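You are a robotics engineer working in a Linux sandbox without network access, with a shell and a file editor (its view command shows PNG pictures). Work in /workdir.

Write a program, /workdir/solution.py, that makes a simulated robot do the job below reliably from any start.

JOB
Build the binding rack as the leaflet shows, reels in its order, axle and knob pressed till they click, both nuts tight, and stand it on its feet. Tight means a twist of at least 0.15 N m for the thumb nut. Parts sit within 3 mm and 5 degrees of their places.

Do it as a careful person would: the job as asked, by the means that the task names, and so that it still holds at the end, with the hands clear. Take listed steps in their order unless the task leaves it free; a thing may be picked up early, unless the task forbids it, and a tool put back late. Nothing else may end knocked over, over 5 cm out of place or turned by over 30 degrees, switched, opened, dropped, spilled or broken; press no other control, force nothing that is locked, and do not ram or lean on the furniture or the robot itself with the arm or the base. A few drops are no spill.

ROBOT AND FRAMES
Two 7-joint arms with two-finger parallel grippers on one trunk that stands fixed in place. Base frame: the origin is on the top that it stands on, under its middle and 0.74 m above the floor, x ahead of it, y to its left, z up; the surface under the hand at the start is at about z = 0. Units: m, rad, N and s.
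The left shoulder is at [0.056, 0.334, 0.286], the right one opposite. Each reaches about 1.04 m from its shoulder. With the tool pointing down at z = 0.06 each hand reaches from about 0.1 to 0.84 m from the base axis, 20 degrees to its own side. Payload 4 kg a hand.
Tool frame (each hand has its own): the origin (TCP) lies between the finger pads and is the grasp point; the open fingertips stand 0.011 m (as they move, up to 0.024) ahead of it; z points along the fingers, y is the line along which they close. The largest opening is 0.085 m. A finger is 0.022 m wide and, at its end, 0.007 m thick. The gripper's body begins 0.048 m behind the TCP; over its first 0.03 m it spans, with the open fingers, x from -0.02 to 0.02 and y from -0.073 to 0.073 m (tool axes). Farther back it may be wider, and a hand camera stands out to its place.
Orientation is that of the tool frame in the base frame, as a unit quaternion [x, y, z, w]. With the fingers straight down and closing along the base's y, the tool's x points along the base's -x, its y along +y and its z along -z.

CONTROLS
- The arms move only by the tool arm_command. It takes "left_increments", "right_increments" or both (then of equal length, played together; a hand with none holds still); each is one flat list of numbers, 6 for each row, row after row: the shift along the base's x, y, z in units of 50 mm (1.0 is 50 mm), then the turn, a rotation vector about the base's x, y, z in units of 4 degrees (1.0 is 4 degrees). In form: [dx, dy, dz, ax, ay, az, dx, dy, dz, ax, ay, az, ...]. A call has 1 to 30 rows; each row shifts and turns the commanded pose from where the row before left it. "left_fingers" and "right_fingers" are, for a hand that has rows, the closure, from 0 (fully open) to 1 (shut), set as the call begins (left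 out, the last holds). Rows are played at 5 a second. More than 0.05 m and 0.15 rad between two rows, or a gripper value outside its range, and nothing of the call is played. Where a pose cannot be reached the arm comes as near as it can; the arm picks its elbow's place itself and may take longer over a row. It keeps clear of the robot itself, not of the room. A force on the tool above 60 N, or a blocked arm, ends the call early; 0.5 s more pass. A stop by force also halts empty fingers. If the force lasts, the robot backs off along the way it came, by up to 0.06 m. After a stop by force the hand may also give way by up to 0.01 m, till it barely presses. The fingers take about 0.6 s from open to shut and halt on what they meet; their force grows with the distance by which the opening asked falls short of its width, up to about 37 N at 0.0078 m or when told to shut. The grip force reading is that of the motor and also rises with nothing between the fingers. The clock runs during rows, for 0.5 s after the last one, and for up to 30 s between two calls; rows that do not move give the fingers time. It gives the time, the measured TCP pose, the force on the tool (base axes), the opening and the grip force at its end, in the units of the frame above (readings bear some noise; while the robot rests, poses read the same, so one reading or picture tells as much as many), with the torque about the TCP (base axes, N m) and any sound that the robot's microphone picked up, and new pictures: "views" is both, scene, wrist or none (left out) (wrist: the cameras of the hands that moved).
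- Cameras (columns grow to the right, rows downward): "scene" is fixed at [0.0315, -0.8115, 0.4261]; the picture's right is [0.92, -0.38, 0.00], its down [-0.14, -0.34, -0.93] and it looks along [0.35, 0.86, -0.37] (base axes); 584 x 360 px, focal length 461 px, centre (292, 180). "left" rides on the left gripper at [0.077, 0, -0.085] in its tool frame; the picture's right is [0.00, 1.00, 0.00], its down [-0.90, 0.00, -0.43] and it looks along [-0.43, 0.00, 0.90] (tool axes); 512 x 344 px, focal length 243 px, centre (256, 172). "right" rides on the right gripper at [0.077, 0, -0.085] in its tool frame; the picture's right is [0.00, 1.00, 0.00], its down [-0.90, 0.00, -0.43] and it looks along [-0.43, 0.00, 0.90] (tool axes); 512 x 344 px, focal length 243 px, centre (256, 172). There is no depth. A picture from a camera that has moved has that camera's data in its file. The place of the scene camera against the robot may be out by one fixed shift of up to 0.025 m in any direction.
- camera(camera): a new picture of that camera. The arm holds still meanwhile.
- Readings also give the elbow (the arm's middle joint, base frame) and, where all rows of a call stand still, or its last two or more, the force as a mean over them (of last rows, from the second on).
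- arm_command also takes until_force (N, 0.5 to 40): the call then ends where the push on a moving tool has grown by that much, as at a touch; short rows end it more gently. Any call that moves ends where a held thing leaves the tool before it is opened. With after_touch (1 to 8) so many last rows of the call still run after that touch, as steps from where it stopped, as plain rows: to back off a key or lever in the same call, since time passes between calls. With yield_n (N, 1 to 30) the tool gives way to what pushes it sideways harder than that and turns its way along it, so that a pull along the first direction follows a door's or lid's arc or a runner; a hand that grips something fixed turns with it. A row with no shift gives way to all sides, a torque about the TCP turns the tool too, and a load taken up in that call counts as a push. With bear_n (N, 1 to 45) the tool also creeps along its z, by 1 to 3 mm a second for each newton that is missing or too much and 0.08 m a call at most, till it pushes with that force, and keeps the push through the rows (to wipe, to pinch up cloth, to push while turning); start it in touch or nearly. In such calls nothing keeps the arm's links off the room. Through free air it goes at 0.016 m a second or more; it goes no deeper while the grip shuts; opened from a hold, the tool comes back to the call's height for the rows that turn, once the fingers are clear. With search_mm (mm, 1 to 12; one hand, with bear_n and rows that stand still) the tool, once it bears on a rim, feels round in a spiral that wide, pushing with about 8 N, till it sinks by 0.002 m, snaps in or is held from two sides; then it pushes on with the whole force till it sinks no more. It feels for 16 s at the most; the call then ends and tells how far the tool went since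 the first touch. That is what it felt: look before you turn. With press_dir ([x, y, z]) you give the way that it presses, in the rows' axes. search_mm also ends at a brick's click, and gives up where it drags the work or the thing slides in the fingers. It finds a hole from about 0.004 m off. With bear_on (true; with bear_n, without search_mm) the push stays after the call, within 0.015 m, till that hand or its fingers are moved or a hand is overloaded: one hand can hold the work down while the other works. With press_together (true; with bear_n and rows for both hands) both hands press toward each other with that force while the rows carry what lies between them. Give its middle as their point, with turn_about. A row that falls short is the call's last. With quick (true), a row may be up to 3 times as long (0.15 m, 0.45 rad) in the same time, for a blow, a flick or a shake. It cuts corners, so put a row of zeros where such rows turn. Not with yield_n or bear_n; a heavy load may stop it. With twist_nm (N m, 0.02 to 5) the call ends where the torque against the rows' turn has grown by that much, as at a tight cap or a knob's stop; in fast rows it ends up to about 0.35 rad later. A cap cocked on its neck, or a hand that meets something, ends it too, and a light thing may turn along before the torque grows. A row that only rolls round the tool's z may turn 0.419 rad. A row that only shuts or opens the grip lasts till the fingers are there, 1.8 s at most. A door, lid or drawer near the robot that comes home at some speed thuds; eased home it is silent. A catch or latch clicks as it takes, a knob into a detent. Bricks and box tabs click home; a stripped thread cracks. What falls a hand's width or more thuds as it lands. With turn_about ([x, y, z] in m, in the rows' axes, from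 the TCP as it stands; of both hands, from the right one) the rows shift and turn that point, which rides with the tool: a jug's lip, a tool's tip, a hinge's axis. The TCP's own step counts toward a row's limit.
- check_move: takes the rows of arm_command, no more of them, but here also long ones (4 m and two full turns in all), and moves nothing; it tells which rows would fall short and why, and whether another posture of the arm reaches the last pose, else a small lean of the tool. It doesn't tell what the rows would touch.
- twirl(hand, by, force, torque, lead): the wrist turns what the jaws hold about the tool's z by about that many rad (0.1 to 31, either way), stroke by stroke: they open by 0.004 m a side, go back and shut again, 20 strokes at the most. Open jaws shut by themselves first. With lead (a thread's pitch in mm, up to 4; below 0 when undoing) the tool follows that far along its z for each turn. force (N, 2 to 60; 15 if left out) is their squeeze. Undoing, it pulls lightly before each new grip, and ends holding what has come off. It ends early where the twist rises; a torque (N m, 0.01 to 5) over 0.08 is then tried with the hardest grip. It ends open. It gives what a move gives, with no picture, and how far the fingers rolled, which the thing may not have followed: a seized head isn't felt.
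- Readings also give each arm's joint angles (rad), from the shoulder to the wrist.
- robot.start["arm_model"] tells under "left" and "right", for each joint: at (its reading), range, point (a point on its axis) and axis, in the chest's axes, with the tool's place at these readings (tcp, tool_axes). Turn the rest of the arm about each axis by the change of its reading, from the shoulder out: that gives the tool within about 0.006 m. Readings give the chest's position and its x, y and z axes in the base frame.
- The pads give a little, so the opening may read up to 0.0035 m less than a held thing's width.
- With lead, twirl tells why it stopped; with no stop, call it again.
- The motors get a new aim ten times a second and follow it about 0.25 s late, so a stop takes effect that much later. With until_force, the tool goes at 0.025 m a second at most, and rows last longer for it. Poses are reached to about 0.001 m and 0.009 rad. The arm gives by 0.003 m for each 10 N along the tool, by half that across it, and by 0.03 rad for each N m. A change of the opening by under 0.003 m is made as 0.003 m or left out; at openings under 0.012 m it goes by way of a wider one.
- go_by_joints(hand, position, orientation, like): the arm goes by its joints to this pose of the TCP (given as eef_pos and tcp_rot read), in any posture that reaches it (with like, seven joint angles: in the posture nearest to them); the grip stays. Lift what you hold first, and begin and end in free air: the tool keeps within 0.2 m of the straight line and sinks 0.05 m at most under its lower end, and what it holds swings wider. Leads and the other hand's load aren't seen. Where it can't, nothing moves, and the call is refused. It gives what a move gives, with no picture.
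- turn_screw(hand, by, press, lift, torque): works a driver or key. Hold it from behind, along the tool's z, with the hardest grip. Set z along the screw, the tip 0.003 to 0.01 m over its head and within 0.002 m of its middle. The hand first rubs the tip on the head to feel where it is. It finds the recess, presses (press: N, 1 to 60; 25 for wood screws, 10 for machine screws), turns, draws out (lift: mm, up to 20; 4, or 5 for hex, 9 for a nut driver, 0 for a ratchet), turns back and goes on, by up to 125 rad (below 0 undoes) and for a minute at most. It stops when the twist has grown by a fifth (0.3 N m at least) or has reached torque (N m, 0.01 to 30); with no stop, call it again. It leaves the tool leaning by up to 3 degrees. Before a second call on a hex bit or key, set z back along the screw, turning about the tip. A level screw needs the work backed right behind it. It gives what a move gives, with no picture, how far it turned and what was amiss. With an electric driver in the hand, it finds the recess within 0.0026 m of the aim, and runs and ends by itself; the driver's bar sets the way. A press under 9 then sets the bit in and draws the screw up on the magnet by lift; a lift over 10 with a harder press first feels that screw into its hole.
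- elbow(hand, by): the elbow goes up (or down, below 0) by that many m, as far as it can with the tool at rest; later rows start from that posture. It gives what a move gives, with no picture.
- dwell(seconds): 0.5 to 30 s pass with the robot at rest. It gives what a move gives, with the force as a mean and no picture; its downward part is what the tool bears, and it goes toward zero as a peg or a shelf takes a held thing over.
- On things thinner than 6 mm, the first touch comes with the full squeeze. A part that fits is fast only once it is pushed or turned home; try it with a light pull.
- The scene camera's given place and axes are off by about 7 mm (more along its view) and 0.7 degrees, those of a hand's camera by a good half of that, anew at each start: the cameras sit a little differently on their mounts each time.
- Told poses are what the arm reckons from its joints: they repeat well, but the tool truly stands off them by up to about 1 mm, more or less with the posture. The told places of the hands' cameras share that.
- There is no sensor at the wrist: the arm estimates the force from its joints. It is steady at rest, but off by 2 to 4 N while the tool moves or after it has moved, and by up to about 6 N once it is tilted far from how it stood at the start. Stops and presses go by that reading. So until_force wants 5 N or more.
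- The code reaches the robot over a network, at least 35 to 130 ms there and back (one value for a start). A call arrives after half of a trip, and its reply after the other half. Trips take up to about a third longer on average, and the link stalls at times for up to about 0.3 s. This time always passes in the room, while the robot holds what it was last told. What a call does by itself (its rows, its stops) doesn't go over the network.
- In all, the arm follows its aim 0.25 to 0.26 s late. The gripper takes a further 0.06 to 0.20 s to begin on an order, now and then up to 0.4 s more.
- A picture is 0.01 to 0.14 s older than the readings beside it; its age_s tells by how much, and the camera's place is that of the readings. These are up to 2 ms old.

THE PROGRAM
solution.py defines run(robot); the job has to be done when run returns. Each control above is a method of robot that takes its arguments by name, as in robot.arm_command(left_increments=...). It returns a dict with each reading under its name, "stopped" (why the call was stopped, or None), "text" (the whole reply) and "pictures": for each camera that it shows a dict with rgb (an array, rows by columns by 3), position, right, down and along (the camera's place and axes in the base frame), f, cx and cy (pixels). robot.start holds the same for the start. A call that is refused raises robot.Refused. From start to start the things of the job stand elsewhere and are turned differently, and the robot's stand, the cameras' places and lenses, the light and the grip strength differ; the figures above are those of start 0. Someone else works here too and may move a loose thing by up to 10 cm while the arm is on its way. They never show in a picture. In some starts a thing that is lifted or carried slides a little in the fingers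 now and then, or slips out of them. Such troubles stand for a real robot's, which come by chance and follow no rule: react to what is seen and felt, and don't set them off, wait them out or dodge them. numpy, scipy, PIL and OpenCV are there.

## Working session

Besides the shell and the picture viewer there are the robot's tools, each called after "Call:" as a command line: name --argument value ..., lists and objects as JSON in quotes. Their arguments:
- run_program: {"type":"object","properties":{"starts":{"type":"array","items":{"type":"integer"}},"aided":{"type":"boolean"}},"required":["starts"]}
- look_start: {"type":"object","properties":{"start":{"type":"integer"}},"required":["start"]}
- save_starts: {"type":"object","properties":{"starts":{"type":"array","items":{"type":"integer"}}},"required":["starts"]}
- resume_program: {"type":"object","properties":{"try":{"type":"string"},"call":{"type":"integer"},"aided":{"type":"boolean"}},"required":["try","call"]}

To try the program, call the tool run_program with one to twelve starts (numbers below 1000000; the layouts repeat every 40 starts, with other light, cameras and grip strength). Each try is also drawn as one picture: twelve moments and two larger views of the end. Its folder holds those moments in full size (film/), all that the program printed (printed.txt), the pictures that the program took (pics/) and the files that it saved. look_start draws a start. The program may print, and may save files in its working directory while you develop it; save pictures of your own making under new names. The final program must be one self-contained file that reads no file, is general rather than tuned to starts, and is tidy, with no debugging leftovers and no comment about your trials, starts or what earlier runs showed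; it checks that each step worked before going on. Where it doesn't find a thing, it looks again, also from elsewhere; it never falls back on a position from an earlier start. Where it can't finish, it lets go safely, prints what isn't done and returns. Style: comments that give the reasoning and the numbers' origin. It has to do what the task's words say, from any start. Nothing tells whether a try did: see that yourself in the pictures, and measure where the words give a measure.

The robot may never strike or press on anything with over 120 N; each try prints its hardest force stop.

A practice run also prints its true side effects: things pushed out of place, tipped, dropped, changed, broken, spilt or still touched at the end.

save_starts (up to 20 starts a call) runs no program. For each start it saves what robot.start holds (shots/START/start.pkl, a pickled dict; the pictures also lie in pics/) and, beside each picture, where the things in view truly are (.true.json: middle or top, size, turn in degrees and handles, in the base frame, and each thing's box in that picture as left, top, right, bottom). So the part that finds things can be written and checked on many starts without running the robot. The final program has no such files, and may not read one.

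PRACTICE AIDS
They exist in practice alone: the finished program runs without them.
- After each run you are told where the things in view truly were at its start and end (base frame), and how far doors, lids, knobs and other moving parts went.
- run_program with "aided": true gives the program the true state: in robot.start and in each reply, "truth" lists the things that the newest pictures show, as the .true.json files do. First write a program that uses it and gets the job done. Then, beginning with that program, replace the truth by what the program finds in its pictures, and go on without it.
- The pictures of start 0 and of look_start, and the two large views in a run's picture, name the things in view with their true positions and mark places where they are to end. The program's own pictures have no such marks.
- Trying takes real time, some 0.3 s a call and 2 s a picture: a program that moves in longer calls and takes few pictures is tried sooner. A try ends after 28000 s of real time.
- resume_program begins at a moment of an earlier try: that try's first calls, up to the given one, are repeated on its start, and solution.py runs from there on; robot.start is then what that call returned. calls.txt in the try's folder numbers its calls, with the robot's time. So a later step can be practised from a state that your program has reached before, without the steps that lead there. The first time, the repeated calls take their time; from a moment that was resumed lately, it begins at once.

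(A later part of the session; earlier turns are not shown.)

```bash
cd /workdir && cat src/f_fit.py src/g_find.py
```

```text
# --------------------------------------------------------- measuring things by their edges
# How far a thing may be from where it is thought to be: shifts (m) and turns (rad).
ON_BENCH = np.array([0.02, 0.02, 1e-5, 1e-5, 1e-5, 0.2])
MOUNT_PLAY = np.array([0.004, 0.004, 0.008, 0.007, 0.007, 0.007])


def find_edges(view, points, tangents, out, reach):
    """Search across each outline point for the sharpest change of colour.

    Gives how far outward it lies (px), its contrast, and how many pixels the outline
    would move outward for a shift of the point along each axis.
    """
    camera = view.camera
    local = camera.local(points)
    slope = view.f / local[:, 2, None, None] * (
        camera.R.T[:2] - (local[:, :2] / local[:, 2:])[:, :, None] * camera.R.T[2])
    along = unit(np.einsum('nij,nj->ni', slope, tangents))
    normals = along[:, ::-1] * (1, -1)
    normals *= np.sign(np.einsum('ni,nij,nj->n', normals, slope, out))[:, None]
    steps = np.arange(-reach - 0.75, reach + 0.76, 0.25)
    across = view.project(points)[:, None] + steps[:, None] * normals[:, None]
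    profile = sum(read(view.smooth, across + k * along[:, None]) for k in (-1, 0, 1)) / 3
    change = np.linalg.norm(profile[:, 6:] - profile[:, :-6], axis=2)
    steps = steps[3:-3]
    best = (change * np.exp(-0.5 * (steps / reach) ** 2)).argmax(1)
    # The middle of the peak's upper half is steadier than its very top.
    peak = change[np.arange(len(best)), best]
    mass = np.maximum(change - 0.6 * peak[:, None], 0) * (np.abs(steps - steps[best, None]) <= 1.5) + 1e-9
    contrast = peak * ((best > 0) & (best < len(steps) - 1))
    return mass @ steps / mass.sum(1), contrast, np.einsum('ni,nij->nj', normals, slope)


def pad_outline(view):
    """The far edges and the tips of the finger pads, in the form of Thing.outline."""
    tip, half = finger_reach(view.opening) - 0.0004, FINGER_HALF - 0.0002
    edges = [(line((-half, y, tip - 0.005), (-half, y, tip - 0.026), 0.003), Z, -X) for y in (-1, 1)]
    edges += [(line((-0.007, y, tip), (0.007, y, tip), 0.002), X, Z) for y in (-1, 1)]
    points, tangents, out = (np.vstack([np.broadcast_to(edge[k], edge[0].shape) for edge in edges])
                             for k in range(3))
    return view.tool.at(points * (1, view.opening / 2, 1)), tangents @ view.tool.R.T, out @ view.tool.R.T


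def fit(views, things, scene, play=ON_BENCH, tool=None, reaches=(8, 5, 3, 2, 2), calibrate=False):
    """Move things, with their riders, till their outlines lie on the edges in the views.

    scene is all that may hide them. play says how freely each thing moves along and about
    the base's axes, or those of the tool that holds it. With calibrate, the cameras' mounts
    are fitted too: far things tell their turn, and the hand's own pads their shift. Gives
    for each thing the number of outline points in view, and the share that lie on an edge.
    """
    axes = tool.R if tool else np.eye(3)
    pivots = [tool.p if tool else thing.middle for thing in things]
    spheres = {t: t.balls() for t in scene if not t.lost}
    pieces = [(k, piece, np.vstack([np.zeros((0, 4))] + [
                  spheres[t] for t in spheres if t not in (piece, piece.carrier)]))
              for k, thing in enumerate(things) for piece in [thing, *thing.riders]]
    pieces += [(-1, None, None)] * calibrate
    mounts = list({id(view.mount): view.mount for view in views}.values()) if calibrate else []
    # Blur makes outlines look a little wide or narrow: a seventh unknown for each thing.
    spread = np.concatenate([np.append(play, 0.5)] * len(things) + [MOUNT_PLAY] * len(mounts))
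    total = np.concatenate([np.zeros(7 * len(things))] + mounts)

    def equations(view, reach, k, piece, hiding):
        """Gains, misses, weights and owners for a piece of thing k in one view; k = -1 is the pads."""
        camera = view.camera
        edges = pad_outline(view) if k < 0 else piece.outline(camera.p)
        seen = slice(None) if k < 0 else view.sees(edges[0], hiding, border=reach + 2)
        points, tangents, out = (a[seen] for a in edges)
        if len(points) < 4:
            return None
        miss, contrast, gain = find_edges(view, points, tangents, out, reach * (2 if k < 0 else 1))
        J = np.zeros((len(points), len(total)))
        if k >= 0:
            J[:, 7 * k:7 * k + 7] = np.hstack(
                [gain @ axes, np.cross(points - pivots[k], gain) @ axes, np.ones((len(points), 1))])
            miss = miss - total[7 * k + 6]
        for m, mount in enumerate(mounts):
            if mount is view.mount:
                J[:, 7 * len(things) + 6 * m:][:, :6] = -np.hstack(
                    [gain @ camera.R, np.cross(points - camera.p, gain) @ camera.R])
        return J, miss, np.clip((contrast - 3) / 12, 0, 1), np.full(len(points), k)

    for reach in reaches:
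        parts = list(filter(None, (equations(view, reach, *piece) for view in views for piece in pieces)))
        if not parts:
            return [(0, 0.0)] * len(things)
        J, miss, weight, owner = map(np.concatenate, zip(*parts))
        step = np.zeros(len(total))
        for scale in np.geomspace(reach, 0.2 * reach, 6):
            robust = weight / (1 + ((miss - J @ step) / scale) ** 2)
            step = np.linalg.solve(J.T @ (robust[:, None] * J) + np.diag(spread ** -2),
                                   J.T @ (robust * miss) - total / spread ** 2)
        total += step
        for k, (thing, pivot) in enumerate(zip(things, pivots)):
            shift, spin = axes @ step[7 * k:7 * k + 3], from_rotvec(axes @ step[7 * k + 3:7 * k + 6])
            thing.pose = Pose(pivot + shift, spin) @ thing.pose.moved(-pivot)
            pivots[k] = pivot + shift
        for m, mount in enumerate(mounts):
            mount += step[7 * len(things) + 6 * m:][:6]
    on_edge = (np.abs(miss - J @ step) < 0.8) & (weight > 0.25)
    return [((owner == k).sum(), on_edge[owner == k].sum() / max((owner == k).sum(), 1))
            for k in range(len(things))]


def refit(views, thing, scene, plays=(ON_BENCH,), tool=None):
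    """Correct one thing's pose, if most of its outline is found; None if too little is in view.

    A wide search can latch onto a neighbour's edge and a narrow one fall short, so several
    are tried. A wider search, or more play, has to do clearly better to count.
    """
    before = best = thing.pose
    best_share, most = 0.55, 0
    for play, reaches in itertools.product(plays, ((3, 2, 2), (6, 4, 3, 2), (10, 6, 4, 3, 2))):
        thing.pose = before
        count, share = fit(views, [thing], scene, play, tool, reaches)[0]
        most = max(most, count)
        if count >= 8 and share > best_share:
            best, best_share = thing.pose, share + 0.07
    thing.pose = best
    return best is not before if most >= 8 else None


# ---------------------------------------------------------------- finding things by colour
CELL = 0.002


def balanced(view):
    """The picture with the bench's grey set to 100, whatever the light and the colour cast."""
    _, saturation, bright = hsv(view.smooth[:200:4, ::4])
    grey = view.smooth[:200:4, ::4][(saturation < 0.25) & (bright > 50) & (bright < 200)]
    return view.smooth * (100 / np.median(grey, axis=0) if len(grey) > 200 else 0.85).astype(np.float32)


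class Map:
    """A patch of the bench from above, at height z: the median of the views that see it.

    What stands higher shows at another place in each view, and so drops out.
    """

    def __init__(self, views, low, high, z, hiding):
        self.grid = plane_grid(np.arange(low[0], high[0], CELL), np.arange(low[1], high[1], CELL), z)
        size, hiding, layers = self.grid.shape[1::-1], spheres_of(hiding), []
        coarse = cv2.resize(self.grid, (size[0] // 4, size[1] // 4), interpolation=cv2.INTER_AREA)
        for view in views:
            layers.append(view.sample(self.grid, balanced(view)))
            layers[-1][cv2.resize(view.sees(coarse, hiding).astype(np.float32), size) < 0.99] = np.inf
        layers = np.sort(layers, axis=0)
        count = np.isfinite(layers).sum(0, keepdims=True)
        self.seen = count[0, :, :, 0] > 0
        self.rgb = sum(np.take_along_axis(layers, k.clip(0), 0)[0] for k in ((count - 1) // 2, count // 2)) / 2
        self.rgb[~self.seen] = 100
        self.hue, self.saturation, self.bright = hsv(self.rgb)

    def mean(self, values, stencil):
        """Mean of values under a stencil laid on each cell, and the share of it that is seen."""
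        def under(a):
            return cv2.filter2D(a.astype(np.float32), -1, (stencil / stencil.sum()).astype(np.float32),
                                borderType=cv2.BORDER_CONSTANT)
        share = under(self.seen)
        return under(values * self.seen) / np.maximum(share, 0.01), share

    def match(self, values, inside, outside):
        """How much more of values lies inside a shape than round it; 0 where little is seen."""
        (within, share), (around, _) = self.mean(values, inside), self.mean(values, outside)
        return (within - around) * np.clip(share / 0.8, 0, 1)

    def looks_like(self, thing):
        """How much each cell has the colour of this thing, from 0 to 1."""
        if thing.kind in BOARDS:
            return (self.hue > 15) & (self.hue < 39) & (self.saturation > 0.3) & (self.saturation < 0.75)
        if thing.kind == 'reel':
            return has_colour(self.hue, self.saturation, thing.colour)
        return np.minimum(np.abs(np.log(self.against_bench())).max(2) / 0.35, 1)

    def against_bench(self):
        """Each cell's colour over that of the bench round it, which may lie in shadow."""
        rgb = self.rgb.clip(1, 255)
        return rgb / cv2.medianBlur(rgb.astype(np.uint8), 29)

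    def peaks(self, score, least):
        """Cells of the local best scores, the best first."""
        top, cells = (score == cv2.dilate(score, np.ones((21, 21)))) & (score > least), []
        for cell in sorted(zip(*np.nonzero(top)), key=lambda cell: -score[cell]):
            if all(np.hypot(*np.subtract(cell, better)) > 10 for better in cells):
                cells.append(cell)
        return cells


def ring(inner, outer):
    reach = int(outer / CELL)
    distance = np.hypot(*np.mgrid[-reach:reach + 1, -reach:reach + 1]) * CELL
    return (distance >= inner) & (distance <= outer)


def resting_poses(kind, fallen=False):
    """A thing's attitudes on the bench, over the origin. A fallen one has its own x up."""
    if kind in BOARDS:
        return [lying(0 * Z, yaw) for yaw in np.radians(np.arange(0, 180 if kind == 'holder' else 360, 6))]
    if not fallen:
        return [Pose()]
    radius, height, _ = TURNED[kind]
    side = Pose((height / 2, 0, radius + 0.002 * (kind == 'axle')), turn(Y, -np.pi / 2))
    return [lying(0 * Z, yaw) @ side
            for yaw in np.radians(np.arange(0, 360 if kind == 'axle' else 180, 4 if height > 0.05 else 15))]


def find_shapes(bench, model, poses, least):
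    """Places where the bench shows a thing's shape and colour: (score, thing), the best first."""
    if model.kind in BOARDS:
        shape = BOARDS[model.kind][0]
    else:
        shape = np.vstack([circle(TURNED[model.kind][0], 16, z * Z)[0] for z in (0, model.height)])
    values, reach = bench.looks_like(model), 75
    best, best_pose = np.zeros(values.shape, np.float32), np.zeros(values.shape, int)
    for k, pose in enumerate(poses):
        corners = np.round(pose.at(shape)[:, 1::-1] / CELL + reach).astype(np.int32)
        inside = np.zeros((2 * reach + 1,) * 2, np.uint8)
        cv2.fillPoly(inside, [corners if model.kind in BOARDS else cv2.convexHull(corners)], 1)
        score = bench.match(values, inside, cv2.dilate(inside, ring(0, 0.016).astype(np.uint8)) - inside)
        best_pose[score > best] = k
        best = np.maximum(best, score)
    return [(best[cell], Thing(model.kind, poses[best_pose[cell]].moved(flat(bench.grid[cell])), model.colour))
            for cell in bench.peaks(best, least)]


def has_colour(hue, saturation, colour):
    return (np.abs(hue - REEL_HUES[colour]) < {'red': 13, 'yellow': 9}.get(colour, 25)) & (saturation > 0.3)


def find_reels(bench):
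    found = []
    for colour in REEL_HUES:
        score = bench.match(has_colour(bench.hue, bench.saturation, colour), ring(0.008, 0.027), ring(0.042, 0.054))
        found += [(score[cell], Thing('reel', lying(flat(bench.grid[cell])), colour))
                  for cell in bench.peaks(score, 0.6)]
    return found


def find_small_parts(bench):
    """Spacers, nuts and the knob: spots that differ from the bench round them.

    Against the bench, brass has at least 1.5 times as much green as blue. A spacer has
    at least 1.14 times as much red as green, and the knob is just dark.
    """
    ratio = bench.against_bench()
    score = bench.match(bench.looks_like(Thing('spacer', Pose())), ring(0, 0.011), ring(0.021, 0.029))
    tints = np.dstack([bench.mean(ratio[..., k], ring(0, 0.010))[0] for k in range(3)])
    found = []
    for cell in bench.peaks(score, 0.6):
        red, green, blue = tints[cell]
        if green > 1.35 * blue or green < 0.75:
            kind = 'nut' if green > 1.35 * blue else 'spacer' if red > 1.075 * green else 'knob'
            found.append((score[cell], Thing(kind, lying(flat(bench.grid[cell])))))
    return found


def find_leaflet(views, corner):
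    """Slide the sheet's border along the wall ahead till it is white inside and darker outside."""
    places = plane_grid(corner[0] - np.arange(0.15, 0.30, 0.006),
                        corner[1] - np.arange(0.2, BENCH_WIDTH - 0.2, 0.006)).reshape(-1, 3)
    points, out = border(SHEET_SHAPE, 0.03)
    score = np.zeros(len(places))
    for view in views:
        white = balanced(view).min(2)
        inside, outside = (view.sample(places[:, None] + SHEET.at(points + k * out), white) for k in (-0.007, 0.007))
        score += np.clip(inside - outside, -40, 40).mean(1)
    return Thing('leaflet', lying(places[score.argmax()]))


def read_leaflet(views, leaflet):
    """The reels' colours in their order, or None if the views leave any doubt."""
    sheet, colours = leaflet.pose @ SHEET, list(REEL_HUES)
    spots = sheet.at(np.array(LEAFLET_REELS)[:, None] + [(0, y, 0) for y in (-0.006, 0, 0.006)])
    votes = np.zeros((4, 4))
    for view in views:
        hue, saturation, _ = hsv(view.sample(spots, balanced(view)))
        seen = view.sees(spots) & (sheet.local(view.camera.p)[2] > 0.1)
        for k, colour in enumerate(colours):
            votes[:, k] += (seen & has_colour(hue, saturation + 0.05, colour)).sum(1)
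    first, second = np.sort(votes)[:, :-3:-1].T
    if len(set(votes.argmax(1))) == 4 and (first >= 3 + 2 * second).all():
        return [colours[k] for k in votes.argmax(1)]
    return None


def support(views, thing, scene):
    """The share of a thing's outline that lies on edges just where it is thought to be."""
    with supposing(thing, thing.pose):
        count, share = fit(views, [thing], scene, play=ON_BENCH.clip(max=0.001), reaches=(2.5,))[0]
    return share * min(1, count / 12)


def room_taken(thing, others, gap=0.0):
    """Whether a thing would stand where one of these things, or sets of spheres, is."""
    own = spheres_of([thing, *thing.riders])
    cloud = np.vstack([o if isinstance(o, np.ndarray) else o.balls() for o in others] + [np.zeros((0, 4))])
    apart = np.linalg.norm(own[:, None, :3] - cloud[:, :3], axis=2) - own[:, 3:] - cloud[:, 3]
    return bool((apart < gap).any())


def detect(views, low, high, kinds, known, robot_parts, least_share=0.55):
    """Things of these kinds that stand on the bench between two corners, besides the known.

    Colour proposes them; they count once their outline fits. The likeliest come first.
    """
    tall = [t for t in known if t.height > 0.05 or t.kind in ('frame', 'leaflet')]
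    proposals = []
    if kinds & {'cheek', 'holder', 'reel'}:
        bench = Map(views, low, high, 0.015, tall)
        proposals += find_reels(bench) if 'reel' in kinds else []
        for kind in sorted(kinds & {'cheek', 'holder'}):
            proposals += find_shapes(bench, Thing(kind, Pose()), resting_poses(kind), 0.66)
    if kinds & {'spacer', 'nut', 'knob'}:
        proposals += find_small_parts(Map(views, low, high, 0.008, tall))
    found = {}
    for score, thing in sorted(proposals, key=lambda proposal: -proposal[0]):
        if not room_taken(thing, [*known, *found, robot_parts], -0.012):
            count, share = fit(views, [thing], known, reaches=(6, 4, 3, 2))[0]
            if count >= 12 and share >= least_share:
                found[thing] = score * share
    return sorted(found, key=lambda thing: -found[thing])


def locate(views, low, high, thing, known, robot_parts):
    """Where one missing thing lies between two corners, upright or fallen; None if nowhere."""
    tall = [t for t in known if t.height > 0.05 or t.kind in ('frame', 'leaflet')]
    bench = Map(views, low, high, min(TURNED.get(thing.kind, [BOARD])[0], 0.015), tall)
    best, best_share = None, 0.6
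    for fallen in {'axle': [True]}.get(thing.kind, [False] + [True] * (thing.kind in TURNED)):
        proposals = [found.pose for _, found in find_shapes(bench, thing, resting_poses(thing.kind, fallen), 0.25)
                     if not room_taken(found, [*known, robot_parts], -0.012)]
        for pose, reaches in itertools.product(proposals[:5], ((4, 3, 2), (10, 6, 4, 3, 2))):
            with supposing(thing, pose):
                count, share = fit(views, [thing], known + thing.riders, reaches=reaches)[0]
                if count >= 20 and share > best_share:
                    best, best_share = thing.pose, share
    return best


def identify(views, corner, robot_parts):
    """All things of the job in a set of views, or None; calibrates the cameras on the way."""
    low, high = corner - (BENCH_DEPTH, BENCH_WIDTH), corner - 0.005
    leaflet = find_leaflet(views, corner)
    fit(views, [leaflet], [], reaches=(10, 6, 4))
    large = detect(views, low, high, {'reel', 'cheek', 'holder'}, [leaflet], robot_parts, least_share=0)
    if sorted(t.name for t in large) != sorted(['cheek', 'cheek', 'holder'] + [c + ' reel' for c in REEL_HUES]):
        return None
    fit(views, large, large + [leaflet], reaches=(8, 6, 4, 3), calibrate=True)
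    if fit(views, [leaflet], [], play=ON_BENCH.clip(min=0.002), reaches=(5, 3, 2))[0][1] < 0.5:
        return None
    # Of the two cheeks, the frame is the one with rods.
    frame = max((t for t in large if t.kind == 'cheek'), key=lambda cheek: sum(
        support(views, Thing('rod', cheek.pose @ Pose(rod)), [leaflet]) for rod in RODS))
    frame.kind = frame.name = 'frame'
    # The holder's board looks the same both ways round; the parts on it do not.
    holder = next(t for t in large if t.kind == 'holder')
    holder.pose = max((holder.pose @ lying(0 * Z, yaw) for yaw in (0, np.pi)), key=lambda pose: sum(
        support(views, Thing(kind, pose @ seat), [leaflet]) for kind, seat in HOLDER_SEATS))
    for kind, seat in HOLDER_SEATS:
        Thing(kind, seat).put_on(holder, seat)
    things = [leaflet] + large + holder.riders
    found = detect(views, low, high, {'spacer', 'nut', 'knob'}, things, robot_parts)
    small = [t for kind, count in SMALL_PARTS.items() for t in [t for t in found if t.kind == kind][:count]]
    if len(small) < sum(SMALL_PARTS.values()):
        return None
    fit(views, large + small, things + small, reaches=(4, 3, 2, 2), calibrate=True)
    return things + small
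```

```bash
cd /workdir && cat src/h_look.py src/i_handle.py
```

```text
# ------------------------------------------------------------------- keeping track of things
# A tour of the bench: hand, the point looked at, and the camera's heading in degrees. The
# headings differ widely, which is what tells a camera's mount error from a thing's place.
# The right arm goes first, since the left one may stand close by a wall not yet seen.
TOUR = [('right', (0.42, 0.10), -90), ('right', (0.18, -0.15), 0), ('right', (0.30, -0.45), 90),
        ('right', (0.48, -0.25), -135), ('left', (0.33, 0.0), 90), ('left', (0.13, 0.22), 0),
        ('left', (0.48, 0.36), -90), ('left', (0.20, 0.50), -45)]
# In the fingers a thing can slide along the pads and turn between them, but little else.
# Mostly it has not, and then its place is known better from the taking than one view can tell.
IN_HAND = np.array([[0.0006, 0.0004, 0.0006, 0.005, 0.012, 0.005], [0.005, 0.0005, 0.005, 0.005, 0.15, 0.005]])


class Lookout(Hands):
    """Finds the things of the job, and finds them again."""

    def __init__(self, robot):
        super().__init__(robot)
        self.order, self.homes = None, {}
        self.fixtures = np.vstack([MAST] + [arm.column for arm in self.arms.values()])

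    def all(self, kind):
        return [thing for thing in self.things if thing.kind == kind]

    def look_at(self, hand, point, side, distance=0.52):
        """A view of a point on the bench from about this heading, or None if out of reach."""
        point = np.append(np.minimum(point[:2], self.corner - 0.12), 0)
        sides = side + np.radians([0, 20, -20, 40, -40, 70, -70])
        options = [(cost + 8 * more, poses, tag) for more in (0, 0.06)
                   for cost, poses, tag in self.view_options(point, distance + more, sides, (0.0, 0.25))]
        return self.look(hand) if self.reach(self.ways(hand, options)) else None

    def survey(self):
        """Find the walls and all things, read the leaflet, and calibrate the cameras."""
        views = [self.view(hand, self.robot.start['pictures'][hand]) for hand in HANDS]
        for shift in ((0, 0), (-0.06, 0.06), (0.06, -0.06)):
            for hand, point, side in TOUR:
                self.corner = np.array([old if new is None else new
                                        for old, new in zip(self.corner, find_corner(views))])
                view = self.look_at(hand, np.add(point, shift), np.radians(side) + 8 * shift[0])
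                views += [view] if view else []
            self.things = identify(views, self.corner, self.fixtures) or []
            self.order = self.things and read_leaflet(views, self.all('leaflet')[0])
            if self.order:
                break
            # Something may have been moved meanwhile, so the next tour counts alone.
            views = views[-1:]
        else:
            raise Trouble('not all parts were found, or the leaflet could not be read')
        self.floor = 0.0
        self.find_homes()

    def find_homes(self):
        """Each hand waits high up on its own side, as far out as the wall allows."""
        for hand, sign in zip(HANDS, (1, -1)):
            options = [(10 * k / 8, [Pose(self.arms[hand].shoulder * (1, 1, 0) + 0.25 * level(a) + 0.45 * Z,
                                          tool_axes(a))], None)
                       for k, a in enumerate(sign * np.radians(np.arange(45, -46, -15)))]
            self.homes[hand] = self.ways(hand, options, others=np.zeros((0, 4)))[0]

    def at_home(self, hand):
        """The arm's spheres when it is out of the other one's way."""
        return self.arms[hand].body(self.homes[hand].q, self.opening(hand))

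    def go_home(self, hand):
        if np.abs(self.joints(hand) - self.homes[hand].q).max() > 0.3 and not self.reach([self.homes[hand]]):
            raise Trouble(f'the {hand} arm found no way back')

    def measure(self, view, thing):
        """Correct the pose of a thing that is not held; None if it is out of view."""
        found = refit([view], thing, self.things)
        if found is False:
            thing.lost = True
            raise Trouble(f'the {thing.name} is no longer where it was')
        return found

    def measure_hold(self, view, hand):
        """Correct the pose of the held thing in the fingers, where it shows."""
        thing, tool = self.held[hand], self.pose(hand)
        refit([view], thing, [], IN_HAND, tool)
        self.hold[hand] = tool.inverse() @ thing.pose

    def free_hands(self, point):
        """The empty hands, the one on this point's side first."""
        return [hand for hand in HANDS[::1 if point[1] > 0 else -1] if self.held[hand] is None]

    def look_round(self, point, distance, count=3):
        """Views of a point from headings that lie at least 60 degrees apart."""
        views = []
        for hand in self.free_hands(point):
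            self.go_home(other(hand))
            self.set_opening(hand, FULL_OPENING)
            options = [(2 * abs(lean) + 8 * more, poses, None) for more in (0, 0.08) for lean in (0.0, 0.3, -0.3)
                       for _, poses, _ in self.view_options(
                           point, distance + more, np.radians(np.arange(0, 360, 30)), [lean])]
            while len(views) < count:
                fresh = [option for option in options
                         if all(abs(wrap(option[1][0].yaw - view.tool.yaw)) > 1 for view in views)]
                if not self.reach(self.ways(hand, fresh)):
                    break
                views.append(self.look(hand))
            if len(views) == count:
                break
        return views

    def searches(self, point):
        """Ever wider searches round a point, as views and the corners of what they cover."""
        low, high = self.corner - (BENCH_DEPTH, BENCH_WIDTH), self.corner - 0.005
        point = np.append(point[:2].clip(low + 0.05, high - 0.05), 0.02)
        for distance, reach in ((0.34, 0.17), (0.5, 0.4)):
            yield self.look_round(point, distance), (point[:2] - reach).clip(min=low), (point[:2] + reach).clip(max=high)
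        views = []
        for hand, spot, side in TOUR:
            hand = hand if self.held[hand] is None else other(hand)
            self.go_home(other(hand))
            views += filter(None, [self.look_at(hand, spot, np.radians(side), 0.46)])
        yield views, low, high

    def find(self, thing, places):
        """Find a lost thing, at one of these places (carrier, seat) or else on the bench."""
        known = [t for t in self.things if not t.lost and t.carrier is not thing]
        last = thing.pose
        # While something tall is astray, the hands stay above it.
        self.floor = 0.23 if thing.kind in ('frame', 'holder') else 0.0
        for views, low, high in self.searches(thing.middle):
            shares = []
            for carrier, seat in places:
                thing.put_on(carrier, seat)
                refit(views, carrier or thing, known + thing.riders)
                shares.append((support(views, thing, known + thing.riders), carrier, thing.seat))
            share, carrier, seat = max(shares, key=lambda entry: entry[0], default=(0, None, None))
            thing.put_on(None, last)
            if share < 0.6:
                carrier, seat = None, locate(views, low, high, thing, known, self.fixtures) if views else None
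            if seat:
                thing.put_on(carrier, seat)
                thing.lost, self.floor = False, 0.0
                return
        raise Trouble(f'the {thing.name} is nowhere to be seen')


# ----------------------------------------------------------------------- taking and placing
# How far above a thing's underside the fingertips end. The axle is held so deep that the
# palm is right over its end, and can push it.
GRIP_LOW = {'spacer': 0.0018, 'reel': 0.005, 'sleeve': 0.060, 'nut': 0.003, 'knob': 0.005,
            'axle': 0.143, 'frame': 0.0025, 'cheek': 0.0025}
# Leans of the hand in degrees, first the usual ones. At 38 the wrist clears the shaft while
# the camera, underneath, still clears the bench. Below 0 the camera is on top.
USUAL_LEANS = {'axle': (0,), 'cheek': (0, 25, -25), 'nut': (0, 38), 'knob': (0, 38)}
MORE_LEANS = (48, 28, 18, 9, -12, -25, -40, -60)
SPARE_OPENING = 0.014
TOUCH = 7.0      # N; the force reading is off by up to 4 N while the arm moves


class Grip:
    """One way for the fingers to hold a thing: the tool's pose in the thing's own frame.

    The upright through point runs through the middle of the pads' square ends.
    """

    def __init__(self, kind, lean, point=(0, 0, 0), side=0, width=None, low=None):
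        self.lean, self.width = np.radians(lean), width or 2 * TURNED[kind][0]
        R = tool_axes(np.radians(side), self.lean)
        height = (low or GRIP_LOW[kind]) + FINGER_HALF * (np.cos(self.lean) + abs(np.sin(self.lean)))
        self.pose = Pose(point + height * Z - R[:, 2] * (finger_reach(self.width) - FINGER_HALF), R)
        self.opening = self.width + SPARE_OPENING


def grips(thing, leans):
    """Round parts are taken across; the cheek across its stem, or across one end of its bar."""
    if thing.kind == 'cheek':
        stem = [((0, -0.035, 0), side, 2 * STEM_HALF) for side in (90, -90)]
        bar = [((x, RODS[0, 1], 0), side, BAR_TOP - FOOT) for x in (-0.038, 0.038) for side in (0, 180)]
        return [Grip('cheek', lean, *place) for lean in leans for place in stem + bar]
    if not thing.fallen:
        return [Grip(thing.kind, lean) for lean in leans]
    # On a fallen part the pads' corners (16 mm from their middle) have to stay off the bench.
    # That leaves a flat ring little pad, unless they reach past its underside.
    point = max(0, 0.0172 - TURNED[thing.kind][0]) * X
    low = {'spacer': -0.003, 'nut': -0.002, 'knob': 0.001, 'axle': 0.1}.get(thing.kind)
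    return [Grip(thing.kind, lean, point, low=low) for lean in leans if lean > 30]


def spins(kind):
    """The turns about its axis that leave a thing as it is."""
    return [lying(0 * Z, yaw) for yaw in np.radians(np.arange(0, 360, 15) if kind in TURNED else [0])]


def backward(tool):
    """The level part of the way from the fingers to the wrist."""
    return flat(-tool.R[:, 2])


class Place:
    """Where a part is to go: a seat on a carrier, or (None) a pose on the bench.

    rise is how far over that seat it meets the shaft or hole that it goes onto. It is
    there once it has come down to within slack of the seat.
    """

    def __init__(self, carrier, seat, rise=0.0, slack=0.008):
        self.carrier, self.seat, self.rise, self.slack = carrier, seat, rise, slack

    @property
    def pose(self):
        return self.carrier.pose @ self.seat if self.carrier else self.seat


class Handler(Lookout):
    """Takes parts up and puts them down, looking before each touch."""

    def take_ways(self, hand, thing, grip):
        """Ways through a pose to look from, one just over the thing, and the grip."""
        alike = spins(thing.kind)
        if thing.fallen:
            alike = [Pose()] + [Pose(thing.height * Z, turn(X, np.pi))] * (thing.kind != 'axle')
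        options = []
        for spin in alike:
            at = thing.pose @ spin @ grip.pose
            near = at.raised(0.045)
            options.append((0, [near.moved(0.085 * Z + 0.05 * backward(at)), near, at], grip))
            if thing.carrier is None and at.R[2, 2] > -0.9:
                # Under something, or close by it, the hand comes in at a slant.
                near = at.moved(0.012 * Z)
                options.append((0.6, [near.moved(-0.12 * at.R[:, 2]), near, at], grip))
        return self.ways(hand, options, opening=grip.opening, load=(thing, grip.pose.inverse()),
                         mate=thing.carrier, others=self.at_home(other(hand)))

    def put_ways(self, hand, thing, hold, opening, place):
        """Ways through a pose to look from, one over the place, and the place itself."""
        options = []
        for spin in spins(thing.kind):
            at = place.pose @ spin @ hold.inverse()
            near = at.raised(place.rise + 0.012)
            for cost, back in ((0, 0.12), (0.5, 0.03)):
                options.append((cost, [near.moved(0.025 * Z + back * backward(at)), near, at], None))
        return self.ways(hand, options, opening=opening, load=(thing, hold), mate=place.carrier,
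                         others=self.at_home(other(hand)))

    def leads_to(self, way):
        """Whether a path leads to the start of a way, with both arms setting out from home."""
        room = self.room(way.hand, way.tag.opening, others=self.at_home(other(way.hand)) + (0, 0, 0, 0.02))
        return room.path(self.homes[way.hand].q, way.q) is not None

    def plans(self, parts, place):
        """Yield (part, way to take it) for grips that also serve at the place, the best first."""
        for leans in (USUAL_LEANS.get(parts[0].kind, (38, 0)), MORE_LEANS):
            ranked, puts = [], {}
            for hand, part in itertools.product(HANDS, parts):
                for k, grip in enumerate(grips(part, leans)):
                    key = hand, k, part.fallen
                    if key not in puts:
                        puts[key] = self.put_ways(hand, part, grip.pose.inverse(), grip.opening, place)
                    ranked += [(puts[key][0].cost + way.cost + abs(grip.lean) + part.fallen + 0.3 * rank, part, way)
                               for rank, way in enumerate(puts[key] and self.take_ways(hand, part, grip)[:3])]
            for _, part, way in sorted(ranked, key=lambda entry: entry[0])[:8]:
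                if self.leads_to(way):
                    yield part, way

    def approach(self, way):
        """Bring an empty hand to the start of a way, with the other one out of the way; False if it cannot."""
        self.go_home(other(way.hand))
        self.set_opening(way.hand, way.tag.opening)
        if self.travel(way.hand, way.q):
            return True
        self.go_home(way.hand)
        return self.travel(way.hand, way.q)

    def fetch(self, plans):
        """Take a part by the first plan that the arm can follow; gives the hand, or None."""
        for part, way in plans:
            if self.approach(way):
                self.take(part, way)
                return way.hand
        return None

    def take(self, thing, way):
        hand, grip, expected = way.hand, way.tag, thing.pose
        self.way_out[hand] = grip.opening, way.poses[1].p[2], way.poses[0]
        for stage in (1, 2):
            self.measure(self.look(hand), thing)
            if thing.pose.distance(expected)[0] > 0.012:
                raise Trouble(f'the {thing.name} has been moved')
            # A round part that stands has no heading of its own to follow.
            pose = thing.pose if thing.fallen or thing.kind in BOARDS else Pose(thing.pose.p, expected.R)
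            _, near, at = (pose @ expected.inverse() @ planned for planned in way.poses)
            self.move(hand, near if stage == 1 else at.raised(0.012))
        if self.move(hand, at, step=0.004, touch=TOUCH + 3):
            thing.lost = True
            raise Trouble(f'the fingers met something at the {thing.name}')
        self.settle(hand, at)
        self.close_on(hand, thing, grip)
        thing.put_on(None, at @ grip.pose.inverse())
        self.held[hand], self.hold[hand] = thing, self.pose(hand).inverse() @ thing.pose
        self.withdraw(hand)

    def close_on(self, hand, thing, grip):
        self.set_opening(hand, 0)
        thing.gripped = self.opening(hand)
        if not -0.004 < thing.gripped - grip.width < 0.003:
            thing.lost = True
            raise Trouble(f'the fingers did not close on the {thing.name}')

    def tool_for(self, hand, target):
        """The tool's pose, nearest to how it stands, that has the held thing at a target."""
        thing = self.held[hand]
        R = swing(thing.pose.R[:, 2], target.R[:, 2]) @ thing.pose.R if thing.kind in TURNED else target.R
        return Pose(target.p, R) @ self.hold[hand].inverse()

    def bring(self, hand, place):
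        """Carry the held part to where it can be lowered onto a place, and measure both."""
        thing = self.held[hand]
        opening = thing.gripped + SPARE_OPENING
        self.go_home(other(hand))
        for _ in range(3):
            hold, target = self.hold[hand], place.pose
            way = self.reach(self.put_ways(hand, thing, hold, opening, place))
            if not way:
                raise Trouble(f'no free way leads to the place for the {thing.name}')
            view = self.look(hand)
            self.measure_hold(view, hand)
            if place.carrier:
                self.measure(view, place.carrier)
            # The way holds good for small changes only.
            changes = np.array([hold.distance(self.hold[hand]), target.distance(place.pose)])
            if (changes < (0.005, 0.06)).all():
                break
        self.way_out[hand] = opening, way.poses[1].p[2], way.poses[0]

    def lower(self, hand, place):
        """Lower the held part onto a place until it rests there, feeling for the way in."""
        self.bring(hand, place)
        thing, target = self.held[hand], place.pose
        at = self.tool_for(hand, target)
        self.move(hand, at.raised(place.rise + 0.012))
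        self.settle(hand, at.raised(place.rise + 0.005), self.hold[hand].p)
        for _ in range(6):
            down = thing.pose.p[2] - target.p[2] + 0.008
            if not self.move(hand, self.pose(hand).raised(-down), step=0.005, touch=TOUCH):
                raise Trouble(f'nothing was felt under the {thing.name}')
            short = thing.pose.p[2] - target.p[2]
            if short < place.slack:
                return
            if not place.rise or short > place.rise + 0.01 or not self.feel_in(hand, short > place.rise - 0.006):
                break
        raise Trouble(f'the {thing.name} does not go onto its place')

    def feel_in(self, hand, on_top):
        """Hop the held part about on the rim that stopped it; tells whether it sank in.

        The doubt about the hole is a cloud of guesses. A miss discounts those near it, and
        the next hop aims where most are left. On top of a shaft, aims were off by 1.2 mm
        along the camera's heading and 0.6 mm across it, and a hole takes from 0.8 mm off.
        Farther down, at the shoulder under a rod's thread, there is less of both.
        """
        thing = self.held[hand]
        rim, yaw = thing.middle, thing.pose.yaw
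        # The cheek's turn counts by how far it moves its holes.
        lever = RODS[1, 0] if thing.kind == 'cheek' else 0.0
        spread, catch = ((0.0016, 0.001, 0.013 * lever), 0.0008) if on_top else ((0.0007, 0.0007, 0.008 * lever), 0.0005)
        guesses = lying(0 * Z, self.pose(hand).yaw).at(np.random.default_rng(0).normal(size=(1500, 3)) * spread)
        near, odds = np.linalg.norm(guesses[:, None] - guesses, axis=2) < catch, np.ones(len(guesses))
        for hop in range(24):
            here = flat(thing.middle - rim) + wrap(thing.pose.yaw - yaw) * lever * Z
            odds[np.linalg.norm(guesses - here, axis=1) < catch] *= 0.1
            change = guesses[(near @ odds).argmax()] - here
            spin = change[2] / lever * Z if lever else 0 * Z
            shift = flat(change) + np.cross(spin, self.pose(hand).p - thing.middle)
            # Aiming 2.5 mm under the rim presses on it with some 6 N.
            rows = np.outer([0.004 if hop else 0.0015, 0.002, 0, -0.004, -0.002, 0], [0, 0, 1, 0, 0, 0])
            rows[1] += [*shift, *spin]
            stopped = self.rows(hand, rows)
            self.check_hold(hand)
            if stopped or thing.middle[2] < rim[2] - 0.0014:
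                return not stopped
        return False

    def let_go(self, hand, place):
        thing = self.held[hand]
        self.held[hand] = None
        thing.put_on(place.carrier, place.seat)
        self.heard.clear()
        self.withdraw(hand)
        if 'thud' in self.heard:
            thing.lost = True
            raise Trouble(f'the {thing.name} fell when it was let go')

    def free_poses(self, thing):
        """Empty places for a thing in the part of the bench that is easy to work on, the best first."""
        others = np.vstack([self.fixtures, spheres_of(
            t for t in self.things if t is not thing and t.carrier is not thing and not t.lost)])
        others = others[others[:, 2] < TIP_Z + 0.05]
        yaws = np.radians(np.arange(0, 360, 45)) if thing.kind in BOARDS else [0]
        middle, own = flat(thing.pose.local(thing.middle)), own_balls(thing.kind)[::3]
        ranked = []
        for spot, yaw in itertools.product(plane_grid(np.arange(0.2, 0.5, 0.04),
                                                      np.arange(-0.3, 0.4, 0.05)).reshape(-1, 3), yaws):
            pose = lying(spot, yaw) @ Pose(-middle)
            apart = np.linalg.norm(pose.at(own[:, :3])[:, None, :2] - others[:, :2], axis=2)
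            gap = min((apart - own[:, 3:] - others[:, 3]).min(), (self.corner - spot[:2]).min() - 0.1)
            if gap > 0.015:
                # Room round it counts most; the frame should not be moved far either.
                effort = np.dot(thing.pose.distance(pose), (1, 0.04)) * (thing.kind == 'frame')
                ranked.append((np.linalg.norm(spot - (0.33, 0.03, 0)) - 3 * min(gap, 0.09) + effort, pose))
        poses = []
        for _, pose in sorted(ranked, key=lambda entry: entry[0]):
            if all(np.dot(pose.distance(better), (1, 0.1)) > 0.06 for better in poses):
                poses.append(pose)
        return poses

    def put_down(self, hand):
        """Get rid of the held part: back into the holder, or onto a free spot."""
        thing, holder = self.held[hand], self.all('holder')[0]
        places = [Place(holder, seat, AXLE_STUB if kind == 'axle' else PEG_TOP - HOLDER_H, 0.006)
                  for kind, seat in HOLDER_SEATS if kind == thing.kind
                  and all(rider.seat.distance(seat)[0] > 0.01 for rider in holder.riders)]
        places += [Place(None, pose) for pose in self.free_poses(thing)[:20] if thing.kind != 'axle']
        for place in places:
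            if self.put_ways(hand, thing, self.hold[hand], thing.gripped + SPARE_OPENING, place):
                self.lower(hand, place)
                return self.let_go(hand, place)
        raise Trouble(f'there is no place to put the {thing.name} down')
```

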